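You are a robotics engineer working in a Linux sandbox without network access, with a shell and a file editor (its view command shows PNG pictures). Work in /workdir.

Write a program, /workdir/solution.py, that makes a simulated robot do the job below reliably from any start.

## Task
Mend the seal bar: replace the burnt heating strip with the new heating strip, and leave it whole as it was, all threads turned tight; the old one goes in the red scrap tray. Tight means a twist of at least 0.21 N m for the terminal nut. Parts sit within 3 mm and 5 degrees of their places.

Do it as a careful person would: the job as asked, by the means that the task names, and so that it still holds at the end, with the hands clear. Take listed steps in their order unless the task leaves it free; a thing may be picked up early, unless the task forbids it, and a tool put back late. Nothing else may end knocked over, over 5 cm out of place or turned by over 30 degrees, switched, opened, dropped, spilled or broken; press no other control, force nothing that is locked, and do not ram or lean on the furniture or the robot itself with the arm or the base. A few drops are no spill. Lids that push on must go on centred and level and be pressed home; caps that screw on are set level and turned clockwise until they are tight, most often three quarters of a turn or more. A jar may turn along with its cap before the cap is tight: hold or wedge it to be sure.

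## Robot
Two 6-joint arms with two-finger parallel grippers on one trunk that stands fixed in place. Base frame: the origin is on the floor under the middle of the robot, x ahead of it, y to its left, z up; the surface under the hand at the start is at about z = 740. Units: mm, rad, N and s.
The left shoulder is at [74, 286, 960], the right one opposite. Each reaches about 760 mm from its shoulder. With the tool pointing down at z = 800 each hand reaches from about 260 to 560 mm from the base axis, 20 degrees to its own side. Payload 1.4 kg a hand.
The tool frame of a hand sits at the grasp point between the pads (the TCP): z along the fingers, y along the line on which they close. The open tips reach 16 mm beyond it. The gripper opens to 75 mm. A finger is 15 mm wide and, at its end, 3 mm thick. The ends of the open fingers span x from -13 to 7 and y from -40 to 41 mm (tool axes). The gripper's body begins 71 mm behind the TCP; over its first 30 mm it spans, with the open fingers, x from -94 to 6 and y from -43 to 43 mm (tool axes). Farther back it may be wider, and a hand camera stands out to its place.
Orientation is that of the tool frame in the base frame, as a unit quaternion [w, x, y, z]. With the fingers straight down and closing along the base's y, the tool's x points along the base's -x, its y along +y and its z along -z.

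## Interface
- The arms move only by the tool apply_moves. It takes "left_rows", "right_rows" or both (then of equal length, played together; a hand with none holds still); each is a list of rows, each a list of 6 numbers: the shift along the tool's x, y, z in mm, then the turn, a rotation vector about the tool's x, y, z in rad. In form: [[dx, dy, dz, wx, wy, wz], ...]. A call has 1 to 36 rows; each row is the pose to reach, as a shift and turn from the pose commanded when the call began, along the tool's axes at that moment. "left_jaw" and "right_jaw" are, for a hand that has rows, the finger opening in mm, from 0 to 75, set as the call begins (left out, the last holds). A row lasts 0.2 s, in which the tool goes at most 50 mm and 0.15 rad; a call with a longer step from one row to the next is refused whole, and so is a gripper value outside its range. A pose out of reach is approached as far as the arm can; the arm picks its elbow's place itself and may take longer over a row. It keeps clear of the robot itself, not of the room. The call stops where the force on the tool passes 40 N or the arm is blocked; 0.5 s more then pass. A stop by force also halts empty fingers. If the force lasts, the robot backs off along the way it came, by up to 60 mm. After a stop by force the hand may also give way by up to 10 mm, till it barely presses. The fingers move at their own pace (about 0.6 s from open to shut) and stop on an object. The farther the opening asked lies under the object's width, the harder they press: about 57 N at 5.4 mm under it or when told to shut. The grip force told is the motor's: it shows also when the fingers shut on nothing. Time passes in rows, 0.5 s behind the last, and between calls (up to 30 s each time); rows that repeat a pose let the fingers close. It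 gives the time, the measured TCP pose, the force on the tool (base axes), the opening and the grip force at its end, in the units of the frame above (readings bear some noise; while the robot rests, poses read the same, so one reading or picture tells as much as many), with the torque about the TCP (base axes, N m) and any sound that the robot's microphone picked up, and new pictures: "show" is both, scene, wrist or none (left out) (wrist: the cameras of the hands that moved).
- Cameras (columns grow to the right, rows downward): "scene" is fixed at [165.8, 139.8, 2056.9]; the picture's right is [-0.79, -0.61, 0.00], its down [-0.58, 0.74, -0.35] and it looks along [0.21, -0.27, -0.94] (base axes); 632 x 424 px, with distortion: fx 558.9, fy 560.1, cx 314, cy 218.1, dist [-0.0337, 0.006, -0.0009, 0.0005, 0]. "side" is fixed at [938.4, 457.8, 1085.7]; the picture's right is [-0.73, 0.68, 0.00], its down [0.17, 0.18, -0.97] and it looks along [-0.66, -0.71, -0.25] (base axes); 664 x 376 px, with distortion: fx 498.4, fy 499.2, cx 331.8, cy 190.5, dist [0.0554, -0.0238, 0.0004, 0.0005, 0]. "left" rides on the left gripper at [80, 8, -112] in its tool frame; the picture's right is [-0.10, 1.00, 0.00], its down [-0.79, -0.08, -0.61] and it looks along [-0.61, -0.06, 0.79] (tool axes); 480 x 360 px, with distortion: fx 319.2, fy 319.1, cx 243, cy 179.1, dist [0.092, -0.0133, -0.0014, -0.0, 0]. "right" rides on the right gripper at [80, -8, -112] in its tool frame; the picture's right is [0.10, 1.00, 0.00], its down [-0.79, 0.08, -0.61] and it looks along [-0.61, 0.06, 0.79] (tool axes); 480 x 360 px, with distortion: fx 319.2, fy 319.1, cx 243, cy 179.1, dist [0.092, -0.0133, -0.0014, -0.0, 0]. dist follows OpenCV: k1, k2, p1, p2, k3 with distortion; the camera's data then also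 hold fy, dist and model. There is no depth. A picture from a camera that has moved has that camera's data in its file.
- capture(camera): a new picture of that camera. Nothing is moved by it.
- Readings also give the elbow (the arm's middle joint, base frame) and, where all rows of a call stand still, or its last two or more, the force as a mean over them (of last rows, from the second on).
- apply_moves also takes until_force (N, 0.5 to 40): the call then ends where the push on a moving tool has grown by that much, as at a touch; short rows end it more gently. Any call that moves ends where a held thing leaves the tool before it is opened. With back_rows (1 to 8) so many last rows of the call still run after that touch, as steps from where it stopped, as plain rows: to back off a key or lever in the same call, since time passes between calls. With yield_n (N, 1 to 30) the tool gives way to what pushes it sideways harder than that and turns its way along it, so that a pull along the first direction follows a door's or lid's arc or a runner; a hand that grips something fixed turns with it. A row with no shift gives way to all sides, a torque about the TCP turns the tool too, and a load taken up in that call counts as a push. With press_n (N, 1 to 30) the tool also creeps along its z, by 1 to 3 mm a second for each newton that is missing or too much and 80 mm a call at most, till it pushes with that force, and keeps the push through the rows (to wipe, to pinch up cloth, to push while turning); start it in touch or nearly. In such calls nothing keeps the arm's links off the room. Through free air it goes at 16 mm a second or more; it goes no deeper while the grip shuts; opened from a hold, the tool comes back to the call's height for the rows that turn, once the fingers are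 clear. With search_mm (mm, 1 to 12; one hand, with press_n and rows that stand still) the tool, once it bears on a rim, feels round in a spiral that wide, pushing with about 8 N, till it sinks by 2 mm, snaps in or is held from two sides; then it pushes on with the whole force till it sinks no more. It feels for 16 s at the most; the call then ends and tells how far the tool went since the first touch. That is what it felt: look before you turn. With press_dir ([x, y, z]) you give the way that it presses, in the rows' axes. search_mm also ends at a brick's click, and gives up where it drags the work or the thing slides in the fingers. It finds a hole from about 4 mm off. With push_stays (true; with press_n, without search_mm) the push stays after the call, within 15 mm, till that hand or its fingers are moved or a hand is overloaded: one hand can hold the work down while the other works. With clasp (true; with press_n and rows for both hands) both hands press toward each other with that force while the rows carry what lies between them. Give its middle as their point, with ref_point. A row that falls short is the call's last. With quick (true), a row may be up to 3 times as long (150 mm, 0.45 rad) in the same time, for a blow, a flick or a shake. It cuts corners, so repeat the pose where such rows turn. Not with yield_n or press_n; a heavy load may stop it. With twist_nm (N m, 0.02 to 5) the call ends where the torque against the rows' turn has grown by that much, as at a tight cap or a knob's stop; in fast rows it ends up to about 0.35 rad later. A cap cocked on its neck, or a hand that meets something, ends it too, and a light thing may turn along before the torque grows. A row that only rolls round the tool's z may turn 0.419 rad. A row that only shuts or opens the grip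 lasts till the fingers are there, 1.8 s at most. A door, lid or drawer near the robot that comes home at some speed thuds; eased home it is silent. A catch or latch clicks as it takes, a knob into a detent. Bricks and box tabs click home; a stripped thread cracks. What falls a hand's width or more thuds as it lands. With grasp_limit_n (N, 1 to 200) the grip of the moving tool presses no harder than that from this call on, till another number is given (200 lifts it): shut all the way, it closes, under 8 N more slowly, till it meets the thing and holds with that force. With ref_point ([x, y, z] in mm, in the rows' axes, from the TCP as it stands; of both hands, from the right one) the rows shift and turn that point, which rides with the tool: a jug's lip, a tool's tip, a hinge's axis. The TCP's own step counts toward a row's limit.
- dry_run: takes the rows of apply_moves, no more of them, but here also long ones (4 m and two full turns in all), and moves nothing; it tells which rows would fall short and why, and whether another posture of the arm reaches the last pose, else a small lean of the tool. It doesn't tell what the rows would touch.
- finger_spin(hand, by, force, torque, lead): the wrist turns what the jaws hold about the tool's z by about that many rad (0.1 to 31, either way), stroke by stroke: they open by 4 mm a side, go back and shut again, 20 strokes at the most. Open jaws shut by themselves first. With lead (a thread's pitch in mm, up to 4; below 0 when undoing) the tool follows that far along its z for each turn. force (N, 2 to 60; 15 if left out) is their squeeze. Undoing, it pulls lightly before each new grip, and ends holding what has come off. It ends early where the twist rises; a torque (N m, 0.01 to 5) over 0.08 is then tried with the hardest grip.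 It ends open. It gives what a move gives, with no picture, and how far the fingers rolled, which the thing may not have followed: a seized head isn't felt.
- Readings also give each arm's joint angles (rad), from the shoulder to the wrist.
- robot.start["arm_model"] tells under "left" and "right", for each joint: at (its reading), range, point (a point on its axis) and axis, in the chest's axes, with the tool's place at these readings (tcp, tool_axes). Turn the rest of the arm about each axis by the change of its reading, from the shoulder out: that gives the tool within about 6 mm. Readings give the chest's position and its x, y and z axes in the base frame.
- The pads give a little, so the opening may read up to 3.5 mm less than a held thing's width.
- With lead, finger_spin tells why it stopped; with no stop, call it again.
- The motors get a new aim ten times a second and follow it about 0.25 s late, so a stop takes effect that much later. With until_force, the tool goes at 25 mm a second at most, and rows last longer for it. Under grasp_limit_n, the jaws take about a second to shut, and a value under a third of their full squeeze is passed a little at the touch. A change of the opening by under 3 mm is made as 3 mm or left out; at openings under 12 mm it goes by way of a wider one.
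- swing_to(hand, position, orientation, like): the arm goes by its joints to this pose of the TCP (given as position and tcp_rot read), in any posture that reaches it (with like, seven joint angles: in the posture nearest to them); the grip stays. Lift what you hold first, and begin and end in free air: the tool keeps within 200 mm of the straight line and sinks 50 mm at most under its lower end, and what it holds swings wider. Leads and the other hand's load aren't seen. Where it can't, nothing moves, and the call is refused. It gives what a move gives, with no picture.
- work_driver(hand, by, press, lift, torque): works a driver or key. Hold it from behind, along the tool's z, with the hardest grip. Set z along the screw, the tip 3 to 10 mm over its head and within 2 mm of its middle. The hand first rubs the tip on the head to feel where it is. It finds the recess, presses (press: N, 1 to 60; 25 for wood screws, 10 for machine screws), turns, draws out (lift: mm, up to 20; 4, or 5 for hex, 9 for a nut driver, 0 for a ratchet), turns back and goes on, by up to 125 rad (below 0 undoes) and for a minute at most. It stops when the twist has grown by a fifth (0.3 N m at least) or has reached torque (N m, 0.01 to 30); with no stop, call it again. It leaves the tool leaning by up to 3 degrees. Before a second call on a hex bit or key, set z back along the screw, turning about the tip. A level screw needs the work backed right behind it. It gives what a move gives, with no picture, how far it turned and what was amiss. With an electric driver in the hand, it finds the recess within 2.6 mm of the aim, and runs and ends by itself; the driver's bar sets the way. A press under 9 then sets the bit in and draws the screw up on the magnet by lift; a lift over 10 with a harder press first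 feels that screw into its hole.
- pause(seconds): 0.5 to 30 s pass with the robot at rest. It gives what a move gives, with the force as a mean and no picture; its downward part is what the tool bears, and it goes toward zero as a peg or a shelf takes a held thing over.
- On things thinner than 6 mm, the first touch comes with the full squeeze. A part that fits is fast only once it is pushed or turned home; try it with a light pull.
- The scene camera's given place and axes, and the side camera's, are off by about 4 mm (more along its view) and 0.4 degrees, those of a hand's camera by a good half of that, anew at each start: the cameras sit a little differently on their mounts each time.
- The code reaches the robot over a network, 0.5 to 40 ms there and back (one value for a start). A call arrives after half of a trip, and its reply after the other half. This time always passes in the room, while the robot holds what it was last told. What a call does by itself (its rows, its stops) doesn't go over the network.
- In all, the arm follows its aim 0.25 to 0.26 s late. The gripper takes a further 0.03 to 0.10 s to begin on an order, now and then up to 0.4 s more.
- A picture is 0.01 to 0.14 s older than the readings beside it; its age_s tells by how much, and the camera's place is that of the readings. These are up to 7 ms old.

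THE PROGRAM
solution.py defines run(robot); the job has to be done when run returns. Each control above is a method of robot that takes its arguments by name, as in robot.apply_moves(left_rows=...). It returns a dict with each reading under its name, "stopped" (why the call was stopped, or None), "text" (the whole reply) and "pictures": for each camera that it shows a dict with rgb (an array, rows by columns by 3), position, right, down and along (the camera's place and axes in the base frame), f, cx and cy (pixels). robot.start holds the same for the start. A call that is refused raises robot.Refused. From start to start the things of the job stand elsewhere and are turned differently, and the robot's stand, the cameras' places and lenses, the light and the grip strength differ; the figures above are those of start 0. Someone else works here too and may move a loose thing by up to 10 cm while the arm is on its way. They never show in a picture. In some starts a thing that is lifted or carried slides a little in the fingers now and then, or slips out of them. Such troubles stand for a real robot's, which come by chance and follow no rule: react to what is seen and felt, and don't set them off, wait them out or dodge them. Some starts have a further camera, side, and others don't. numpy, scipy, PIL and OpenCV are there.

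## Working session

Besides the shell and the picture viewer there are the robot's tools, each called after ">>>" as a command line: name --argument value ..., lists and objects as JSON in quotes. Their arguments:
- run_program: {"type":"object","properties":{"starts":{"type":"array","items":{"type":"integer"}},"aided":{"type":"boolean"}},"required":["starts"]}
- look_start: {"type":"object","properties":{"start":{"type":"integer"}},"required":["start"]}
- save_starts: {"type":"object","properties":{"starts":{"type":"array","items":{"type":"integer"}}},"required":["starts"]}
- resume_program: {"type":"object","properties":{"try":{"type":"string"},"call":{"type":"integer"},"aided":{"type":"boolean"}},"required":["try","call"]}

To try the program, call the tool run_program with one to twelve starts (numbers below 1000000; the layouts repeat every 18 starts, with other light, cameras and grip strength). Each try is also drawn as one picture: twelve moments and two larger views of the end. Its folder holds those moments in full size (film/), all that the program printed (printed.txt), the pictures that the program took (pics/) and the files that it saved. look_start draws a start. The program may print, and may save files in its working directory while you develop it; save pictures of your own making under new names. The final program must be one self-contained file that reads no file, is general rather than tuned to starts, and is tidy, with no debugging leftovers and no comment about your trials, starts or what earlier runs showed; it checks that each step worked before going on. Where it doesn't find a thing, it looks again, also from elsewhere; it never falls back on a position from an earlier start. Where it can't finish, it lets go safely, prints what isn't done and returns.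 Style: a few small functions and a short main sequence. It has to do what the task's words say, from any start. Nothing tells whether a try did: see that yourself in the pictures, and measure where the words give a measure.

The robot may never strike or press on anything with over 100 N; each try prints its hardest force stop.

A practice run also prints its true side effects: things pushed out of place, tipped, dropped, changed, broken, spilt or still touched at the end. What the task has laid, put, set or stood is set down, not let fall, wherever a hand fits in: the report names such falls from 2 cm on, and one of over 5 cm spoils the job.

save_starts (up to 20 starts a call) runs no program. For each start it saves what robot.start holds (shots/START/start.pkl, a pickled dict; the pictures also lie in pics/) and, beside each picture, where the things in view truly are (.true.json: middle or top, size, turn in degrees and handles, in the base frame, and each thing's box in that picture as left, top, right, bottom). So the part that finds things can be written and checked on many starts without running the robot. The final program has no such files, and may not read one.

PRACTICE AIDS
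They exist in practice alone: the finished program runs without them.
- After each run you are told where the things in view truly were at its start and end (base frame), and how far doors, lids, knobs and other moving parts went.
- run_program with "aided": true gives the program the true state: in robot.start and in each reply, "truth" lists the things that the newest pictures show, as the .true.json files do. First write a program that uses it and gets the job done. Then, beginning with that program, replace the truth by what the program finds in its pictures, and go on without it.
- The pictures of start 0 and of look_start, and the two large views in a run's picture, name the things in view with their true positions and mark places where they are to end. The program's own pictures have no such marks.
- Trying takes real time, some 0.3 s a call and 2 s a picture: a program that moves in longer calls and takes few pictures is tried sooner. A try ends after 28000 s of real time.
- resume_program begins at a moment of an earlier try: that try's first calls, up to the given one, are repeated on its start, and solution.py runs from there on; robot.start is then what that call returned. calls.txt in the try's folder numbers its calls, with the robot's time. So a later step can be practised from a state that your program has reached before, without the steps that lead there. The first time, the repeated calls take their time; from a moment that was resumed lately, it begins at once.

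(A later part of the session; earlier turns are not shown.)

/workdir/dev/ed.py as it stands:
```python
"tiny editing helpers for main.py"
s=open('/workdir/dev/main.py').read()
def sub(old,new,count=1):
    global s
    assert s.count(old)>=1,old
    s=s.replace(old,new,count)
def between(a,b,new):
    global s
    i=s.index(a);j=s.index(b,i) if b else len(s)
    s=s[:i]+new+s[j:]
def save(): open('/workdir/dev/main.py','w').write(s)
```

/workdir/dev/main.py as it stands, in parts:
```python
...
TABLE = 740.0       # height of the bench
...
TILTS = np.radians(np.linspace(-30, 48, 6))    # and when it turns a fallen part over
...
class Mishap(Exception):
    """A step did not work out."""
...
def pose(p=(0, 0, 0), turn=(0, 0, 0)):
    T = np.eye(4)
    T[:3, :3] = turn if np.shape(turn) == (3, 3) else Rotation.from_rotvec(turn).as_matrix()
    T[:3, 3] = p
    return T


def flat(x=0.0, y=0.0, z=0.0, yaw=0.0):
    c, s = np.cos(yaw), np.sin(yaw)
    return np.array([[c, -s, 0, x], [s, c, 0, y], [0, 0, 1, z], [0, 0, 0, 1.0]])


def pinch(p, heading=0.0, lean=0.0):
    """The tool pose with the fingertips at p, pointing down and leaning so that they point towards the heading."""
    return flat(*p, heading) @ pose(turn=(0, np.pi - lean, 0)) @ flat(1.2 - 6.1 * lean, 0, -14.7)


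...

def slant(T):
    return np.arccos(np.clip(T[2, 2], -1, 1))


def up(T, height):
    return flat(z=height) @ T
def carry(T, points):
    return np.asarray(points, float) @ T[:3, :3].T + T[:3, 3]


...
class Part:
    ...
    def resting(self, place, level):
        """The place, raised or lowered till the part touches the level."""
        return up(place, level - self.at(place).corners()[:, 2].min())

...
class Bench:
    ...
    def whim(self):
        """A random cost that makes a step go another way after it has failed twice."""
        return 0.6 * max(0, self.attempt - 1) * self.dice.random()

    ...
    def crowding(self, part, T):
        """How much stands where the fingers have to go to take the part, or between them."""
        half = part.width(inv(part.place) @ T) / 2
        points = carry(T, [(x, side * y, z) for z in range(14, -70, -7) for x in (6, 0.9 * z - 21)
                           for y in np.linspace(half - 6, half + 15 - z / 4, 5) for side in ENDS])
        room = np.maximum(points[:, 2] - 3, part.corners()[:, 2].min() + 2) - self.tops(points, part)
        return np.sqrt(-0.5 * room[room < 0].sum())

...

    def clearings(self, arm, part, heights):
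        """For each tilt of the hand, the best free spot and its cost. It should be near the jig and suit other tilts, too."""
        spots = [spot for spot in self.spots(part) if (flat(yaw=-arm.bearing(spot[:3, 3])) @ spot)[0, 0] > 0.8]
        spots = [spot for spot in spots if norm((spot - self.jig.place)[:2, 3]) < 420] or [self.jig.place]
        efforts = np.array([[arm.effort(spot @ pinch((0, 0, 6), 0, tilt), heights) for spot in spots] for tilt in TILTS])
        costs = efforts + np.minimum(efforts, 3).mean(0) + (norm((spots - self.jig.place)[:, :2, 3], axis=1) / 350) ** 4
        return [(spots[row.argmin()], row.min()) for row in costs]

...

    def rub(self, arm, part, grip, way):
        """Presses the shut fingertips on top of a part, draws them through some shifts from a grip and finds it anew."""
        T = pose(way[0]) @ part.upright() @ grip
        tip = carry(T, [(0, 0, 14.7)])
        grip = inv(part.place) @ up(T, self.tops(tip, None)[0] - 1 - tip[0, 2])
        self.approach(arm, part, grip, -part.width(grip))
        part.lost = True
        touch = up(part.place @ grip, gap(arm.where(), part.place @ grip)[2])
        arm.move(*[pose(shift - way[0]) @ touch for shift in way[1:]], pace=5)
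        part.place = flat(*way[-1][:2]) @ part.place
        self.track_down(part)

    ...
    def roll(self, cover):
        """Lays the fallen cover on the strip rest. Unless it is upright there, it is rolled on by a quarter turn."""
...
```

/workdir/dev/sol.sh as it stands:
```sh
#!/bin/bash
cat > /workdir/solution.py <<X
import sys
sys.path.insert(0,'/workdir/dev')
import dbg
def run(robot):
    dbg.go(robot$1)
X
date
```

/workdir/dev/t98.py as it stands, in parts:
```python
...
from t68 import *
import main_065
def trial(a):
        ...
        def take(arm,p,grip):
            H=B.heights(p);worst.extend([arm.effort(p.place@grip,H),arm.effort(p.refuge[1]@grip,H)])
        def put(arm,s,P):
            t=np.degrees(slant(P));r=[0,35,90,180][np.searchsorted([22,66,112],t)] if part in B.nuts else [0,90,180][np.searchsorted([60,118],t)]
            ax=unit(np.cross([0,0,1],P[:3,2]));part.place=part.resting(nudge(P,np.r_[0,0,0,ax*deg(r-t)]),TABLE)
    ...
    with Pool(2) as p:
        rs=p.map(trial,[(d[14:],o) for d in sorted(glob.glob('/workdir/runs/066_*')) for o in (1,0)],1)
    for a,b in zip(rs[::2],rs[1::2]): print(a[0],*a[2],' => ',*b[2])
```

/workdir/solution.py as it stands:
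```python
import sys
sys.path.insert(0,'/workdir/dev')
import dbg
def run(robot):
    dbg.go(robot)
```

View /workdir/view/m.png

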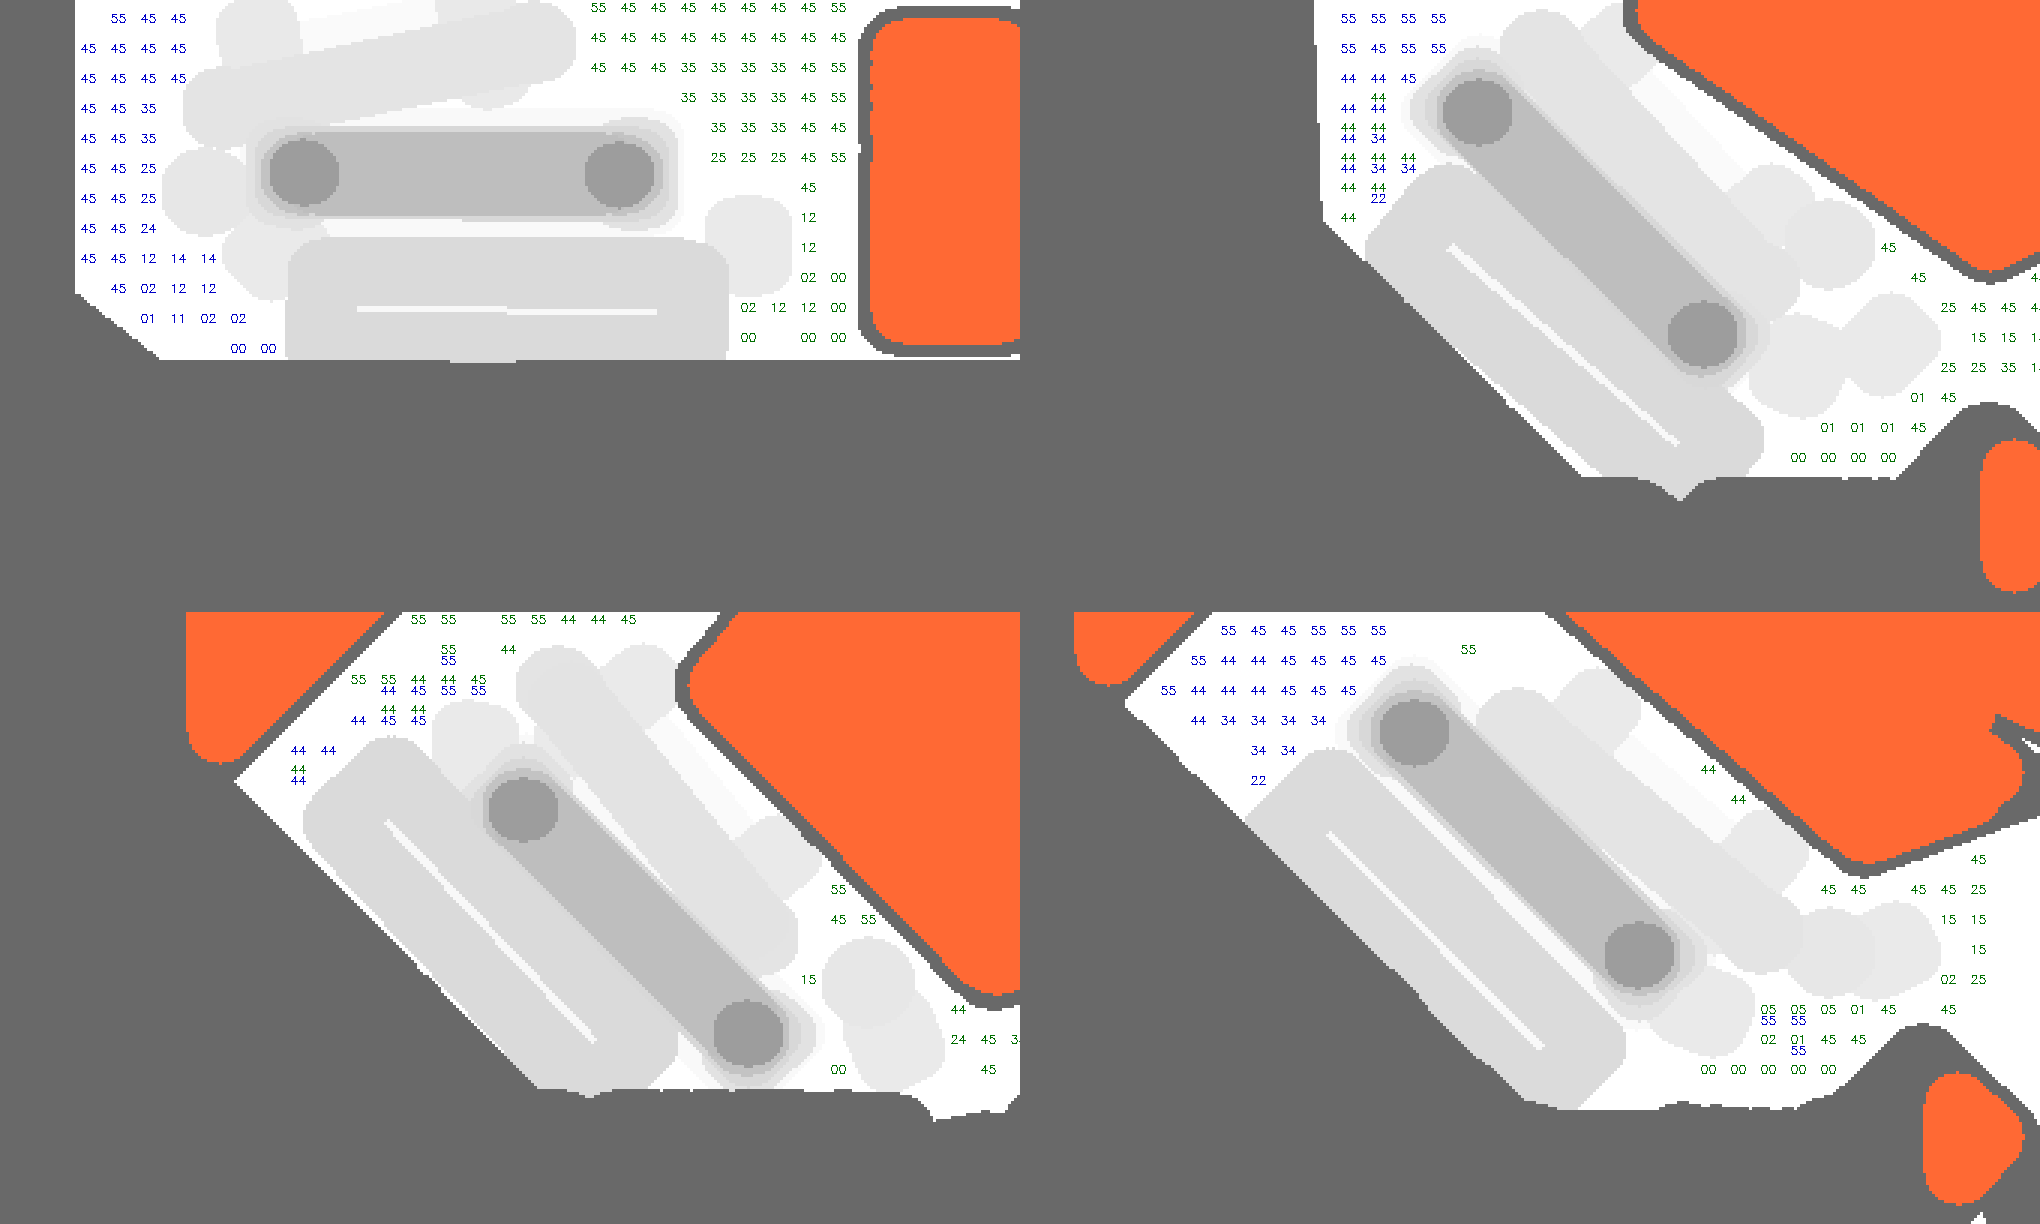

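```bash
cd /workdir/dev && python - <<'E'
from ed import *
between("    def clearings(self","    def rub(",'''    def tumbles(self, arm, part):
        """The ways in which an arm can move a fallen part and turn it towards upright by leaning the hand: their cost,
        the grip and the part's new pose. What is then left to do should be easy to do from the new spot."""
        heights, spots = self.heights(part), [T for T in self.spots(part) if norm((T - self.jig.place)[:2, 3]) < 420]
        efforts = np.array([[arm.effort(spot @ pinch((0, 0, 6), 0, tilt), heights) for spot in spots] for tilt in TILTS])
        easy = (efforts < 3).T.reshape(-1, 16, len(TILTS))
        scope = np.maximum(easy * (TILTS[-1] - TILTS), np.roll(easy, 8, 1) * (TILTS - TILTS[0])).max(2)
        efforts += [(norm((spot - self.jig.place)[:2, 3]) / 400) ** 4 for spot in spots]
        sides = [(part.place @ flat(yaw=k * np.pi / 6))[:3, 1] for k in range(0, 12, 1 if part in self.nuts else 3)]
        for side, before in product([side for side in sides if spots and abs(side[2]) < 0.7], TILTS):
            T = pinch(carry(part.place, part.core) - (0, 0, 4), np.arctan2(-side[0], side[1]), before)
            cost = arm.effort(T, heights) + self.crowding(part, T) + 10 * abs(side[2]) + self.whim()
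            for after, effort in zip(TILTS, efforts):
                turned = pinch((0, 0, 0), 0, after) @ inv(T) @ part.place
                x, y, z = turned[:3, 2]
                slant = np.arccos(min(z, 1) if z > 0.54 else 0 if z > -0.3 else -1)    # once it has settled
                left = np.maximum(0, slant - np.roll(scope, -round(np.arctan2(y, x) * 8 / np.pi), 1).ravel())
                costs = cost + effort + 4 * slant + 6 * left
                yield costs.min(), arm, inv(part.place) @ T, spots[costs.argmin()] @ turned

    def tumble(self, part):
        options = [option for arm in self.arms for option in self.tumbles(arm, part) if option[0] < np.inf]
        if not options:
            raise Mishap(f"neither arm can pick up the {part.name}")
        _, arm, grip, goal = min(options, key=lambda option: option[0])
        part.refuge = self.top, part.resting(goal, TABLE)
        self.take(arm, part, grip)
        self.put(arm, *part.refuge)

''')
sub('''def slant(T):
    return np.arccos(np.clip(T[2, 2], -1, 1))


''','')
sub("their cost,\n        the grip","their cost,\n        the arm, the grip")
save()
E
sed -i 's/^import main_065/import main_065\nslant=lambda T:np.arccos(np.clip(T[2,2],-1,1))/; s/for o in (1,0)\]/for o in (0,)]/; s/for a,b in zip(rs\[::2\],rs\[1::2\]): print.*/for a in rs: print(a[0],*a[2])/' t98.py; time OMP_NUM_THREADS=1 OPENBLAS_NUM_THREADS=1 python t98.py
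```

```text
066_start3000 nut 90:1(3) amp 90:2(3) nut 90:2(4)
066_start3001 nut180:2(0) amp180:2(3) nut180:2(0)
066_start3002 nut 90:2(1) amp 90:1(0) nut180:2(0)
066_start3003 nut 90:2(1) amp180:2(4) nut180:2(0)
066_start3004 nut180:3(0) amp180:2(8) nut 90:3(6)
066_start3005 nut 90:3(13) amp180:2(4) nut 90:2(1)
066_start3006 nut 90:2(2) amp 90:1(16) nut180:2(4)
066_start3007 nut 90:3(2) amp180:2(5) nut180:2(2)
066_start3011 nut180:3(1) amp 90:1(0) nut 90:2(2)
066_start3012 nut 90:2(0) amp 90:1(4) nut 90:2(0)
066_start3015 nut 90:1(0) amp 90:2(10) nut180:2(0)
066_start3016 nut180:2(3) amp 90:1(3) nut180:3(0)
real	4m51.310s
user	8m54.967s
sys	0m0.355s
```

```bash
cd /workdir/dev && python - <<'E'
from ed import *
sub("4 * slant + 6 * left","2.5 * slant + 4 * left")
sub("easy = (efforts < 3)","easy = (efforts < 1.5)")
save()
E
time OMP_NUM_THREADS=1 OPENBLAS_NUM_THREADS=1 python t98.py; ./sol.sh ",drops=(1,2,3,4),carried=0.8,until=5"
```

```text
066_start3000 nut 90:2(1) amp 90:2(3) nut 90:2(0)
066_start3001 nut180:2(0) amp180:2(3) nut180:2(0)
066_start3002 nut 90:2(1) amp 90:1(0) nut180:2(0)
066_start3003 nut 90:2(1) amp180:2(4) nut180:2(0)
066_start3004 nut180:3(0) amp180:2(8) nut 90:3(6)
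066_start3005 nut 90:3(13) amp180:2(4) nut 90:2(1)
066_start3006 nut 90:2(1) amp 90:1(16) nut180:2(4)
066_start3007 nut 90:3(2) amp180:2(5) nut180:2(2)
066_start3011 nut180:3(0) amp 90:1(0) nut 90:2(2)
066_start3012 nut 90:2(0) amp 90:1(4) nut 90:2(0)
066_start3015 nut 90:1(0) amp 90:2(10) nut180:2(0)
066_start3016 nut180:3(0) amp 90:1(3) nut180:3(0)
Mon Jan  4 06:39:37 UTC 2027
real	5m44.240s
user	10m8.929s
sys	0m0.340s
```

>>> run_program --starts '[3100,3101,3102,3104,3106,3108,3109,3112]' --aided true

```text
start 3100: the program ran to its end; ended at 403 s after 164 calls; force stops 0; side effects: sb nut on the floor; picture: runs/067_start3100/film.png
truly, at the start (base frame, mm): new heating strip middle [443.0, -176.0, 756.0], turned -134.0 degrees; non-stick cover middle [368.0, -135.0, 775.0], turned -135.0 degrees; end clamp middle [475.0, -29.0, 787.0], turned -135.0 degrees; end clamp middle [262.0, -242.0, 787.0], turned 45.0 degrees; terminal nut middle [480.0, -23.0, 802.0], turned -135.0 degrees; terminal nut middle [257.0, -247.0, 802.0], turned -135.0 degrees; scrap top [215.0, -108.0, 744.0], turned -142.0 degrees; seal bar middle [368.0, -135.0, 775.0], turned -135.0 degrees; strip rest middle [461.0, -194.0, 747.0], turned -134.0 degrees; red scrap tray middle [215.0, -108.0, 752.0], turned -142.0 degrees; leaflet middle [606.0, -345.0, 873.0], turned -132.0 degrees; figure seven type block middle [104.0, -525.0, 761.0], turned -135.0 degrees
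truly, at the end (base frame, mm): new heating strip middle [443.0, -176.0, 756.0], turned -134.0 degrees; non-stick cover middle [369.0, -135.0, 775.0], turned -135.0 degrees; end clamp middle [476.0, -29.0, 787.0], turned -135.0 degrees; end clamp middle [262.0, -241.0, 787.0], turned 45.0 degrees; terminal nut middle [46.0, 2596.0, 14.0], turned -98.0 degrees; terminal nut middle [257.0, -247.0, 802.0], turned -135.0 degrees; burnt heating strip middle [369.0, -135.0, 778.0], turned -135.0 degrees; scrap top [215.0, -108.0, 744.0], turned -142.0 degrees; seal bar middle [369.0, -135.0, 775.0], turned -135.0 degrees; strip rest middle [461.0, -194.0, 747.0], turned -134.0 degrees; figure eight type block middle [57.0, -479.0, 761.0], turned -135.0 degrees; figure seven type block middle [104.0, -525.0, 761.0], turned -135.0 degrees; figure two type block middle [22.0, -514.0, 761.0], turned -135.0 degrees; figure four type block middle [68.0, -561.0, 761.0], turned -135.0 degrees; type tray middle [16.0, -473.0, 746.0], turned -135.0 degrees; red scrap tray middle [215.0, -108.0, 752.0], turned -142.0 degrees
dropped
the terminal nut is not seen at its place
the terminal nut is not seen at its place
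the terminal nut is not seen at its place
the terminal nut is not seen at its place
the terminal nut is not seen at its place
the terminal nut is not seen at its place
the terminal nut is not seen at its place
FAILED Mishap('giving up after 8 attempts')

start 3101: the program ran to its end; ended at 1510 s after 560 calls; force stops 0; side effects: none; picture: runs/067_start3101/film.png
truly, at the start (base frame, mm): new heating strip middle [436.0, 104.0, 756.0], turned -92.0 degrees; non-stick cover middle [356.0, 115.0, 775.0], turned -90.0 degrees; end clamp middle [356.0, 265.0, 787.0], turned -90.0 degrees; end clamp middle [356.0, -35.0, 787.0], turned 90.0 degrees; terminal nut middle [356.0, 273.0, 802.0], turned -90.0 degrees; terminal nut middle [356.0, -43.0, 802.0], turned -90.0 degrees; scrap top [238.0, -4.0, 744.0], turned -79.0 degrees; figure six type block middle [313.0, -348.0, 761.0], turned -90.0 degrees; slash type block middle [313.0, -398.0, 761.0], turned -90.0 degrees; slash type block middle [247.0, -398.0, 761.0], turned -90.0 degrees; dash type block middle [247.0, -348.0, 761.0], turned -90.0 degrees; figure two type block middle [379.0, -398.0, 761.0], turned -90.0 degrees; figure eight type block middle [379.0, -348.0, 761.0], turned -90.0 degrees; type tray middle [346.0, -373.0, 746.0], turned -90.0 degrees; figure four type block middle [445.0, -398.0, 761.0], turned -90.0 degrees; figure seven type block middle [445.0, -348.0, 761.0], turned -90.0 degrees
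truly, at the end (base frame, mm): new heating strip middle [436.0, 104.0, 756.0], turned -92.0 degrees; non-stick cover middle [358.0, 115.0, 775.0], turned -90.0 degrees; end clamp middle [259.0, 248.0, 747.0], turned -68.0 degrees; end clamp middle [460.0, -170.0, 747.0], turned -157.0 degrees; terminal nut middle [461.0, 314.0, 748.0], turned -107.0 degrees; terminal nut middle [403.0, -136.0, 748.0], turned -76.0 degrees; burnt heating strip middle [357.0, 115.0, 778.0], turned -90.0 degrees; scrap top [241.0, -3.0, 744.0], turned -80.0 degrees; frame nut middle [216.0, -485.0, 748.0], turned 90.0 degrees; slash type block middle [247.0, -398.0, 761.0], turned -90.0 degrees; seal bar middle [357.0, 115.0, 775.0], turned -90.0 degrees; dash type block middle [247.0, -348.0, 761.0], turned -90.0 degrees; slash type block middle [313.0, -398.0, 761.0], turned -90.0 degrees; figure six type block middle [313.0, -348.0, 761.0], turned -90.0 degrees; red scrap tray middle [241.0, -3.0, 752.0], turned -80.0 degrees; strip rest middle [461.0, 104.0, 747.0], turned -92.0 degrees
dropped
the terminal nut lies the wrong way up
dropped
the terminal nut is not seen at its place
the fingers do not get down to the terminal nut
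dropped
dropped
the end clamp is not seen at its place

start 3102: the program ran to its end; ended at 1305 s after 495 calls; force stops 0; side effects: none; picture: runs/067_start3102/film.png
truly, at the start (base frame, mm): new heating strip middle [537.0, -245.0, 756.0], turned -132.0 degrees; non-stick cover middle [510.0, -135.0, 775.0], turned -135.0 degrees; end clamp middle [616.0, -29.0, 787.0], turned -135.0 degrees; end clamp middle [403.0, -242.0, 787.0], turned 45.0 degrees; terminal nut middle [622.0, -23.0, 802.0], turned -135.0 degrees; terminal nut middle [398.0, -247.0, 802.0], turned -135.0 degrees; scrap top [457.0, 7.0, 744.0], turned -137.0 degrees; seal bar middle [510.0, -135.0, 775.0], turned -135.0 degrees; dash type block middle [105.0, -385.0, 761.0], turned -135.0 degrees; red scrap tray middle [457.0, 7.0, 752.0], turned -137.0 degrees; figure six type block middle [152.0, -432.0, 761.0], turned -135.0 degrees; strip rest middle [556.0, -261.0, 747.0], turned -132.0 degrees; figure eight type block middle [199.0, -479.0, 761.0], turned -135.0 degrees; type tray middle [158.0, -473.0, 746.0], turned -135.0 degrees; slash type block middle [117.0, -467.0, 761.0], turned -135.0 degrees; figure seven type block middle [245.0, -525.0, 761.0], turned -135.0 degrees
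truly, at the end (base frame, mm): new heating strip middle [527.0, -234.0, 756.0], turned -140.0 degrees; non-stick cover middle [510.0, -135.0, 775.0], turned -135.0 degrees; end clamp middle [353.0, -389.0, 747.0], turned 157.0 degrees; end clamp middle [426.0, -480.0, 747.0], turned 0.0 degrees; terminal nut middle [357.0, -333.0, 748.0], turned 17.0 degrees; terminal nut middle [420.0, -422.0, 748.0], turned -24.0 degrees; burnt heating strip middle [510.0, -135.0, 778.0], turned -135.0 degrees; scrap top [457.0, 7.0, 744.0], turned -137.0 degrees; slash type block middle [117.0, -467.0, 761.0], turned -135.0 degrees; figure six type block middle [152.0, -432.0, 761.0], turned -135.0 degrees; figure two type block middle [163.0, -514.0, 761.0], turned -135.0 degrees; dash type block middle [105.0, -385.0, 761.0], turned -135.0 degrees; figure eight type block middle [199.0, -479.0, 761.0], turned -135.0 degrees; type tray middle [158.0, -473.0, 746.0], turned -135.0 degrees; figure four type block middle [210.0, -561.0, 761.0], turned -135.0 degrees; figure seven type block middle [245.0, -525.0, 761.0], turned -135.0 degrees
dropped
dropped
dropped
dropped

start 3104: the program ran to its end; ended at 1035 s after 401 calls; force stops 0; side effects: none; picture: runs/067_start3104/film.png
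truly, at the start (base frame, mm): new heating strip middle [470.0, -163.0, 756.0], turned -134.0 degrees; non-stick cover middle [439.0, -64.0, 775.0], turned -135.0 degrees; end clamp middle [546.0, 42.0, 787.0], turned -135.0 degrees; end clamp middle [333.0, -171.0, 787.0], turned 45.0 degrees; terminal nut middle [551.0, 47.0, 802.0], turned -135.0 degrees; terminal nut middle [327.0, -176.0, 802.0], turned -135.0 degrees; scrap top [409.0, 74.0, 744.0], turned -138.0 degrees; red scrap tray middle [409.0, 74.0, 752.0], turned -138.0 degrees; seal bar middle [439.0, -64.0, 775.0], turned -135.0 degrees; strip rest middle [488.0, -181.0, 747.0], turned -134.0 degrees; figure seven type block middle [175.0, -455.0, 761.0], turned -135.0 degrees; type tray middle [87.0, -402.0, 746.0], turned -135.0 degrees; leaflet middle [662.0, -247.0, 873.0], turned -134.0 degrees; figure four type block middle [139.0, -490.0, 761.0], turned -135.0 degrees
truly, at the end (base frame, mm): new heating strip middle [471.0, -163.0, 756.0], turned -134.0 degrees; non-stick cover middle [438.0, -64.0, 775.0], turned -135.0 degrees; end clamp middle [318.0, -390.0, 747.0], turned 158.0 degrees; end clamp middle [345.0, -510.0, 747.0], turned 157.0 degrees; terminal nut middle [357.0, -456.0, 748.0], turned -130.0 degrees; terminal nut middle [356.0, -333.0, 748.0], turned 165.0 degrees; burnt heating strip middle [439.0, -64.0, 778.0], turned -135.0 degrees; scrap top [409.0, 74.0, 744.0], turned -138.0 degrees; figure two type block middle [93.0, -443.0, 761.0], turned -135.0 degrees; figure four type block middle [139.0, -490.0, 761.0], turned -135.0 degrees; figure seven type block middle [175.0, -455.0, 761.0], turned -135.0 degrees; figure six type block middle [81.0, -361.0,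 761.0], turned -135.0 degrees; type tray middle [87.0, -402.0, 746.0], turned -135.0 degrees; dash type block middle [35.0, -315.0, 761.0], turned -135.0 degrees; type holder middle [-98.0, -588.0, 761.0], turned -135.0 degrees; clamp frame middle [4.0, -690.0, 750.0], turned -135.0 degrees
dropped
dropped
dropped
dropped
the end clamp is not seen at its place

start 3106: the program ran to its end; ended at 664 s after 264 calls; force stops 0; side effects: none; picture: runs/067_start3106/film.png
truly, at the start (base frame, mm): new heating strip middle [484.0, 61.0, 756.0], turned -90.0 degrees; non-stick cover middle [406.0, -35.0, 775.0], turned -90.0 degrees; end clamp middle [406.0, 115.0, 787.0], turned -90.0 degrees; end clamp middle [406.0, -185.0, 787.0], turned 90.0 degrees; terminal nut middle [406.0, 123.0, 802.0], turned -90.0 degrees; terminal nut middle [406.0, -193.0, 802.0], turned -90.0 degrees; scrap top [296.0, -76.0, 744.0], turned -90.0 degrees; red scrap tray middle [296.0, -76.0, 752.0], turned -90.0 degrees; seal bar middle [406.0, -35.0, 775.0], turned -90.0 degrees; strip rest middle [509.0, 61.0, 747.0], turned -90.0 degrees; dash type block middle [297.0, -498.0, 761.0], turned -90.0 degrees; leaflet middle [721.0, -132.0, 873.0], turned -95.0 degrees; figure six type block middle [363.0, -498.0, 761.0], turned -90.0 degrees; figure eight type block middle [429.0, -498.0, 761.0], turned -90.0 degrees
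truly, at the end (base frame, mm): new heating strip middle [484.0, 61.0, 756.0], turned -90.0 degrees; non-stick cover middle [407.0, -35.0, 775.0], turned -90.0 degrees; end clamp middle [337.0, 166.0, 747.0], turned -23.0 degrees; end clamp middle [482.0, -275.0, 747.0], turned 90.0 degrees; terminal nut middle [422.0, 225.0, 748.0], turned -140.0 degrees; terminal nut middle [420.0, -283.0, 748.0], turned -164.0 degrees; burnt heating strip middle [406.0, -35.0, 778.0], turned -90.0 degrees; scrap top [296.0, -76.0, 744.0], turned -90.0 degrees; dash type block middle [297.0, -498.0, 761.0], turned -90.0 degrees; slash type block middle [297.0, -548.0, 761.0], turned -90.0 degrees; frame nut middle [266.0, -635.0, 748.0], turned 90.0 degrees; figure six type block middle [363.0, -498.0, 761.0], turned -90.0 degrees; slash type block middle [363.0, -548.0, 761.0], turned -90.0 degrees; type tray middle [396.0, -523.0, 746.0], turned -90.0 degrees; figure eight type block middle [429.0, -498.0, 761.0], turned -90.0 degrees; figure two type block middle [429.0, -548.0, 761.0], turned -90.0 degrees
dropped
dropped
dropped
dropped

start 3108: the program ran to its end; ended at 695 s after 267 calls; force stops 0; side effects: none; picture: runs/067_start3108/film.png
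truly, at the start (base frame, mm): new heating strip middle [603.0, 47.0, 756.0], turned -78.0 degrees; non-stick cover middle [506.0, -35.0, 775.0], turned -90.0 degrees; end clamp middle [506.0, 115.0, 787.0], turned -90.0 degrees; end clamp middle [506.0, -185.0, 787.0], turned 90.0 degrees; terminal nut middle [506.0, 123.0, 802.0], turned -90.0 degrees; terminal nut middle [506.0, -193.0, 802.0], turned -90.0 degrees; scrap top [370.0, -81.0, 744.0], turned -90.0 degrees; dash type block middle [397.0, -498.0, 761.0], turned -90.0 degrees; slash type block middle [397.0, -548.0, 761.0], turned -90.0 degrees; figure six type block middle [463.0, -498.0, 761.0], turned -90.0 degrees; slash type block middle [463.0, -548.0, 761.0], turned -90.0 degrees; frame nut middle [366.0, -635.0, 748.0], turned 90.0 degrees; type tray middle [496.0, -523.0, 746.0], turned -90.0 degrees; figure eight type block middle [529.0, -498.0, 761.0], turned -90.0 degrees; figure two type block middle [529.0, -548.0, 761.0], turned -90.0 degrees; figure seven type block middle [595.0, -498.0, 761.0], turned -90.0 degrees
truly, at the end (base frame, mm): new heating strip middle [603.0, 47.0, 756.0], turned -78.0 degrees; non-stick cover middle [506.0, -34.0, 775.0], turned -90.0 degrees; end clamp middle [417.0, 167.0, 747.0], turned -23.0 degrees; end clamp middle [564.0, -281.0, 747.0], turned 0.0 degrees; terminal nut middle [470.0, 200.0, 748.0], turned -127.0 degrees; terminal nut middle [496.0, -282.0, 748.0], turned -145.0 degrees; burnt heating strip middle [505.0, -35.0, 778.0], turned -90.0 degrees; scrap top [370.0, -81.0, 744.0], turned -90.0 degrees; dash type block middle [397.0, -498.0, 761.0], turned -90.0 degrees; slash type block middle [397.0, -548.0, 761.0], turned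 -90.0 degrees; frame nut middle [366.0, -635.0, 748.0], turned 90.0 degrees
dropped
dropped
dropped
dropped

start 3109: the program ran to its end; ended at 391 s after 150 calls; force stops 0; side effects: none; picture: runs/067_start3109/film.png
truly, at the start (base frame, mm): new heating strip middle [494.0, -194.0, 756.0], turned -137.0 degrees; non-stick cover middle [439.0, -135.0, 775.0], turned -135.0 degrees; end clamp middle [546.0, -29.0, 787.0], turned -135.0 degrees; end clamp middle [333.0, -242.0, 787.0], turned 45.0 degrees; terminal nut middle [551.0, -23.0, 802.0], turned -135.0 degrees; terminal nut middle [327.0, -247.0, 802.0], turned -135.0 degrees; burnt heating strip middle [439.0, -135.0, 778.0], turned -135.0 degrees; scrap top [316.0, -110.0, 744.0], turned -131.0 degrees; red scrap tray middle [316.0, -110.0, 752.0], turned -131.0 degrees; seal bar middle [439.0, -135.0, 775.0], turned -135.0 degrees; strip rest middle [511.0, -213.0, 747.0], turned -137.0 degrees; figure eight type block middle [128.0, -479.0, 761.0], turned -135.0 degrees; figure seven type block middle [175.0, -525.0, 761.0], turned -135.0 degrees; type tray middle [87.0, -473.0, 746.0], turned -135.0 degrees; leaflet middle [601.0, -418.0, 873.0], turned -125.0 degrees; slash type block middle [46.0, -467.0, 761.0], turned -135.0 degrees
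truly, at the end (base frame, mm): new heating strip middle [494.0, -194.0, 756.0], turned -137.0 degrees; non-stick cover middle [440.0, -136.0, 775.0], turned -135.0 degrees; end clamp middle [546.0, -30.0, 787.0], turned -132.0 degrees; end clamp middle [333.0, -242.0, 787.0], turned 45.0 degrees; terminal nut middle [774.0, -140.0, 748.0], turned -173.0 degrees; terminal nut middle [328.0, -247.0, 802.0], turned -135.0 degrees; burnt heating strip middle [440.0, -135.0, 778.0], turned -135.0 degrees; scrap top [316.0, -110.0, 744.0], turned -131.0 degrees; seal bar middle [440.0, -135.0, 775.0], turned -135.0 degrees; strip rest middle [511.0, -213.0, 747.0], turned -137.0 degrees; figure two type block middle [93.0, -514.0, 761.0], turned -135.0 degrees; figure eight type block middle [128.0, -479.0, 761.0], turned -135.0 degrees; slash type block middle [46.0, -467.0, 761.0], turned -135.0 degrees; figure four type block middle [139.0, -561.0, 761.0], turned -135.0 degrees; red scrap tray middle [316.0, -110.0, 752.0], turned -131.0 degrees; figure seven type block middle [175.0, -525.0, 761.0], turned -135.0 degrees
the terminal nut is not seen at its place
the terminal nut is not seen at its place
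the terminal nut is not seen at its place
the terminal nut is not seen at its place
the terminal nut is not seen at its place
the terminal nut is not seen at its place
the terminal nut is not seen at its place
the terminal nut is not seen at its place
FAILED Mishap('giving up after 8 attempts')

start 3112: the program ran to its end; ended at 1420 s after 539 calls; force stops 0; side effects: none; picture: runs/067_start3112/film.png
truly, at the start (base frame, mm): new heating strip middle [479.0, -227.0, 756.0], turned -141.0 degrees; non-stick cover middle [368.0, -206.0, 775.0], turned -135.0 degrees; end clamp middle [475.0, -99.0, 787.0], turned -135.0 degrees; end clamp middle [262.0, -312.0, 787.0], turned 45.0 degrees; terminal nut middle [480.0, -94.0, 802.0], turned -135.0 degrees; terminal nut middle [257.0, -318.0, 802.0], turned -135.0 degrees; burnt heating strip middle [368.0, -206.0, 778.0], turned -135.0 degrees; scrap top [359.0, -60.0, 744.0], turned -137.0 degrees; red scrap tray middle [359.0, -60.0, 752.0], turned -137.0 degrees; seal bar middle [368.0, -206.0, 775.0], turned -135.0 degrees; strip rest middle [495.0, -247.0, 747.0], turned -141.0 degrees; leaflet middle [519.0, -480.0, 873.0], turned -136.0 degrees
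truly, at the end (base frame, mm): new heating strip middle [482.0, -231.0, 756.0], turned -139.0 degrees; non-stick cover middle [370.0, -207.0, 775.0], turned -135.0 degrees; end clamp middle [535.0, -31.0, 747.0], turned 67.0 degrees; end clamp middle [351.0, -435.0, 747.0], turned -113.0 degrees; terminal nut middle [317.0, -367.0, 748.0], turned -1.0 degrees; terminal nut middle [287.0, -425.0, 748.0], turned -112.0 degrees; burnt heating strip middle [369.0, -206.0, 778.0], turned -135.0 degrees; scrap top [359.0, -60.0, 744.0], turned -137.0 degrees; figure six type block middle [10.0, -503.0, 761.0], turned -135.0 degrees; figure eight type block middle [57.0, -549.0, 761.0], turned -135.0 degrees; slash type block middle [-25.0, -538.0, 761.0], turned -135.0 degrees; figure two type block middle [22.0, -585.0, 761.0], turned -135.0 degrees; figure seven type block middle [104.0, -596.0, 761.0], turned -135.0 degrees; type tray middle [16.0, -544.0, 746.0], turned -135.0 degrees; slash type block middle [-72.0, -491.0, 761.0], turned -135.0 degrees; figure four type block middle [68.0, -631.0, 761.0], turned -135.0 degrees
dropped
the terminal nut is not seen at its place
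the fingers missed the terminal nut
the fingers do not get down to the terminal nut
the terminal nut is not seen at its place
dropped
dropped
dropped
```

```bash
cd /workdir/dev && python story.py 067_start3109 0 4 | cut -c1-220 | head -80
```

```text
067_start3109 
S0 
S1 !62:unseen<look !74:unseen<look !88:unseen<look !100:unseen<look !112:unseen<look !126:unseen<look !138:unseen<look !150:unseen<look !150:up after 8 attempts
```

```bash
cd /workdir && ls runs/067_start3109 | head -30; cat runs/067_start3109/printed.txt | head -40; head -60 runs/067_start3109/calls.txt | cut -c1-200
```

```text
calls.txt
ck_9.pkl
dbg.txt
film
film.png
fits.pkl
log.pkl
ov_012.jpg
ov_014.jpg
ov_016.jpg
ov_018.jpg
ov_020.jpg
ov_062.jpg
ov_074.jpg
ov_086.jpg
ov_088.jpg
ov_100.jpg
ov_112.jpg
ov_124.jpg
ov_126.jpg
ov_138.jpg
ov_150.jpg
pics
printed.txt
solution.py
the terminal nut is not seen at its place
the terminal nut is not seen at its place
the terminal nut is not seen at its place
the terminal nut is not seen at its place
the terminal nut is not seen at its place
the terminal nut is not seen at its place
the terminal nut is not seen at its place
the terminal nut is not seen at its place
FAILED Mishap('giving up after 8 attempts')
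1 3.4 s apply_moves
2 7.7 s apply_moves
3 7.7 s capture
4 9.4 s apply_moves
5 11.4 s apply_moves
6 11.4 s capture
7 13.1 s apply_moves
8 15.0 s apply_moves
9 15.0 s capture
10 37.9 s apply_moves
11 40.1 s apply_moves
12 40.1 s capture
13 44.8 s apply_moves
14 44.8 s capture
15 47.8 s apply_moves
16 47.9 s capture
17 50.6 s apply_moves
18 50.6 s capture
19 52.2 s apply_moves
20 52.3 s capture
21 54.0 s apply_moves
22 58.1 s apply_moves
23 62.5 s apply_moves
24 66.7 s apply_moves
25 71.0 s apply_moves
26 75.2 s apply_moves
27 79.5 s apply_moves
28 83.7 s apply_moves
29 88.1 s apply_moves
30 92.3 s apply_moves
31 96.7 s apply_moves
32 100.8 s apply_moves
33 105.2 s apply_moves
34 109.3 s apply_moves
35 113.8 s apply_moves
36 118.0 s apply_moves
37 122.1 s apply_moves
38 126.2 s apply_moves
39 130.6 s apply_moves
40 134.8 s apply_moves
41 139.1 s apply_moves
42 143.3 s apply_moves
43 147.7 s apply_moves
44 151.8 s apply_moves
45 156.2 s apply_moves
46 160.4 s apply_moves
47 164.8 s apply_moves
48 168.9 s apply_moves
49 173.3 s apply_moves
50 177.5 s apply_moves
51 181.9 s apply_moves
52 186.1 s apply_moves
53 190.6 s apply_moves
54 195.0 s apply_moves
55 199.4 s apply_moves
56 203.5 s apply_moves
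57 207.9 s apply_moves
58 212.1 s apply_moves
59 216.6 s apply_moves
60 220.7 s apply_moves
```

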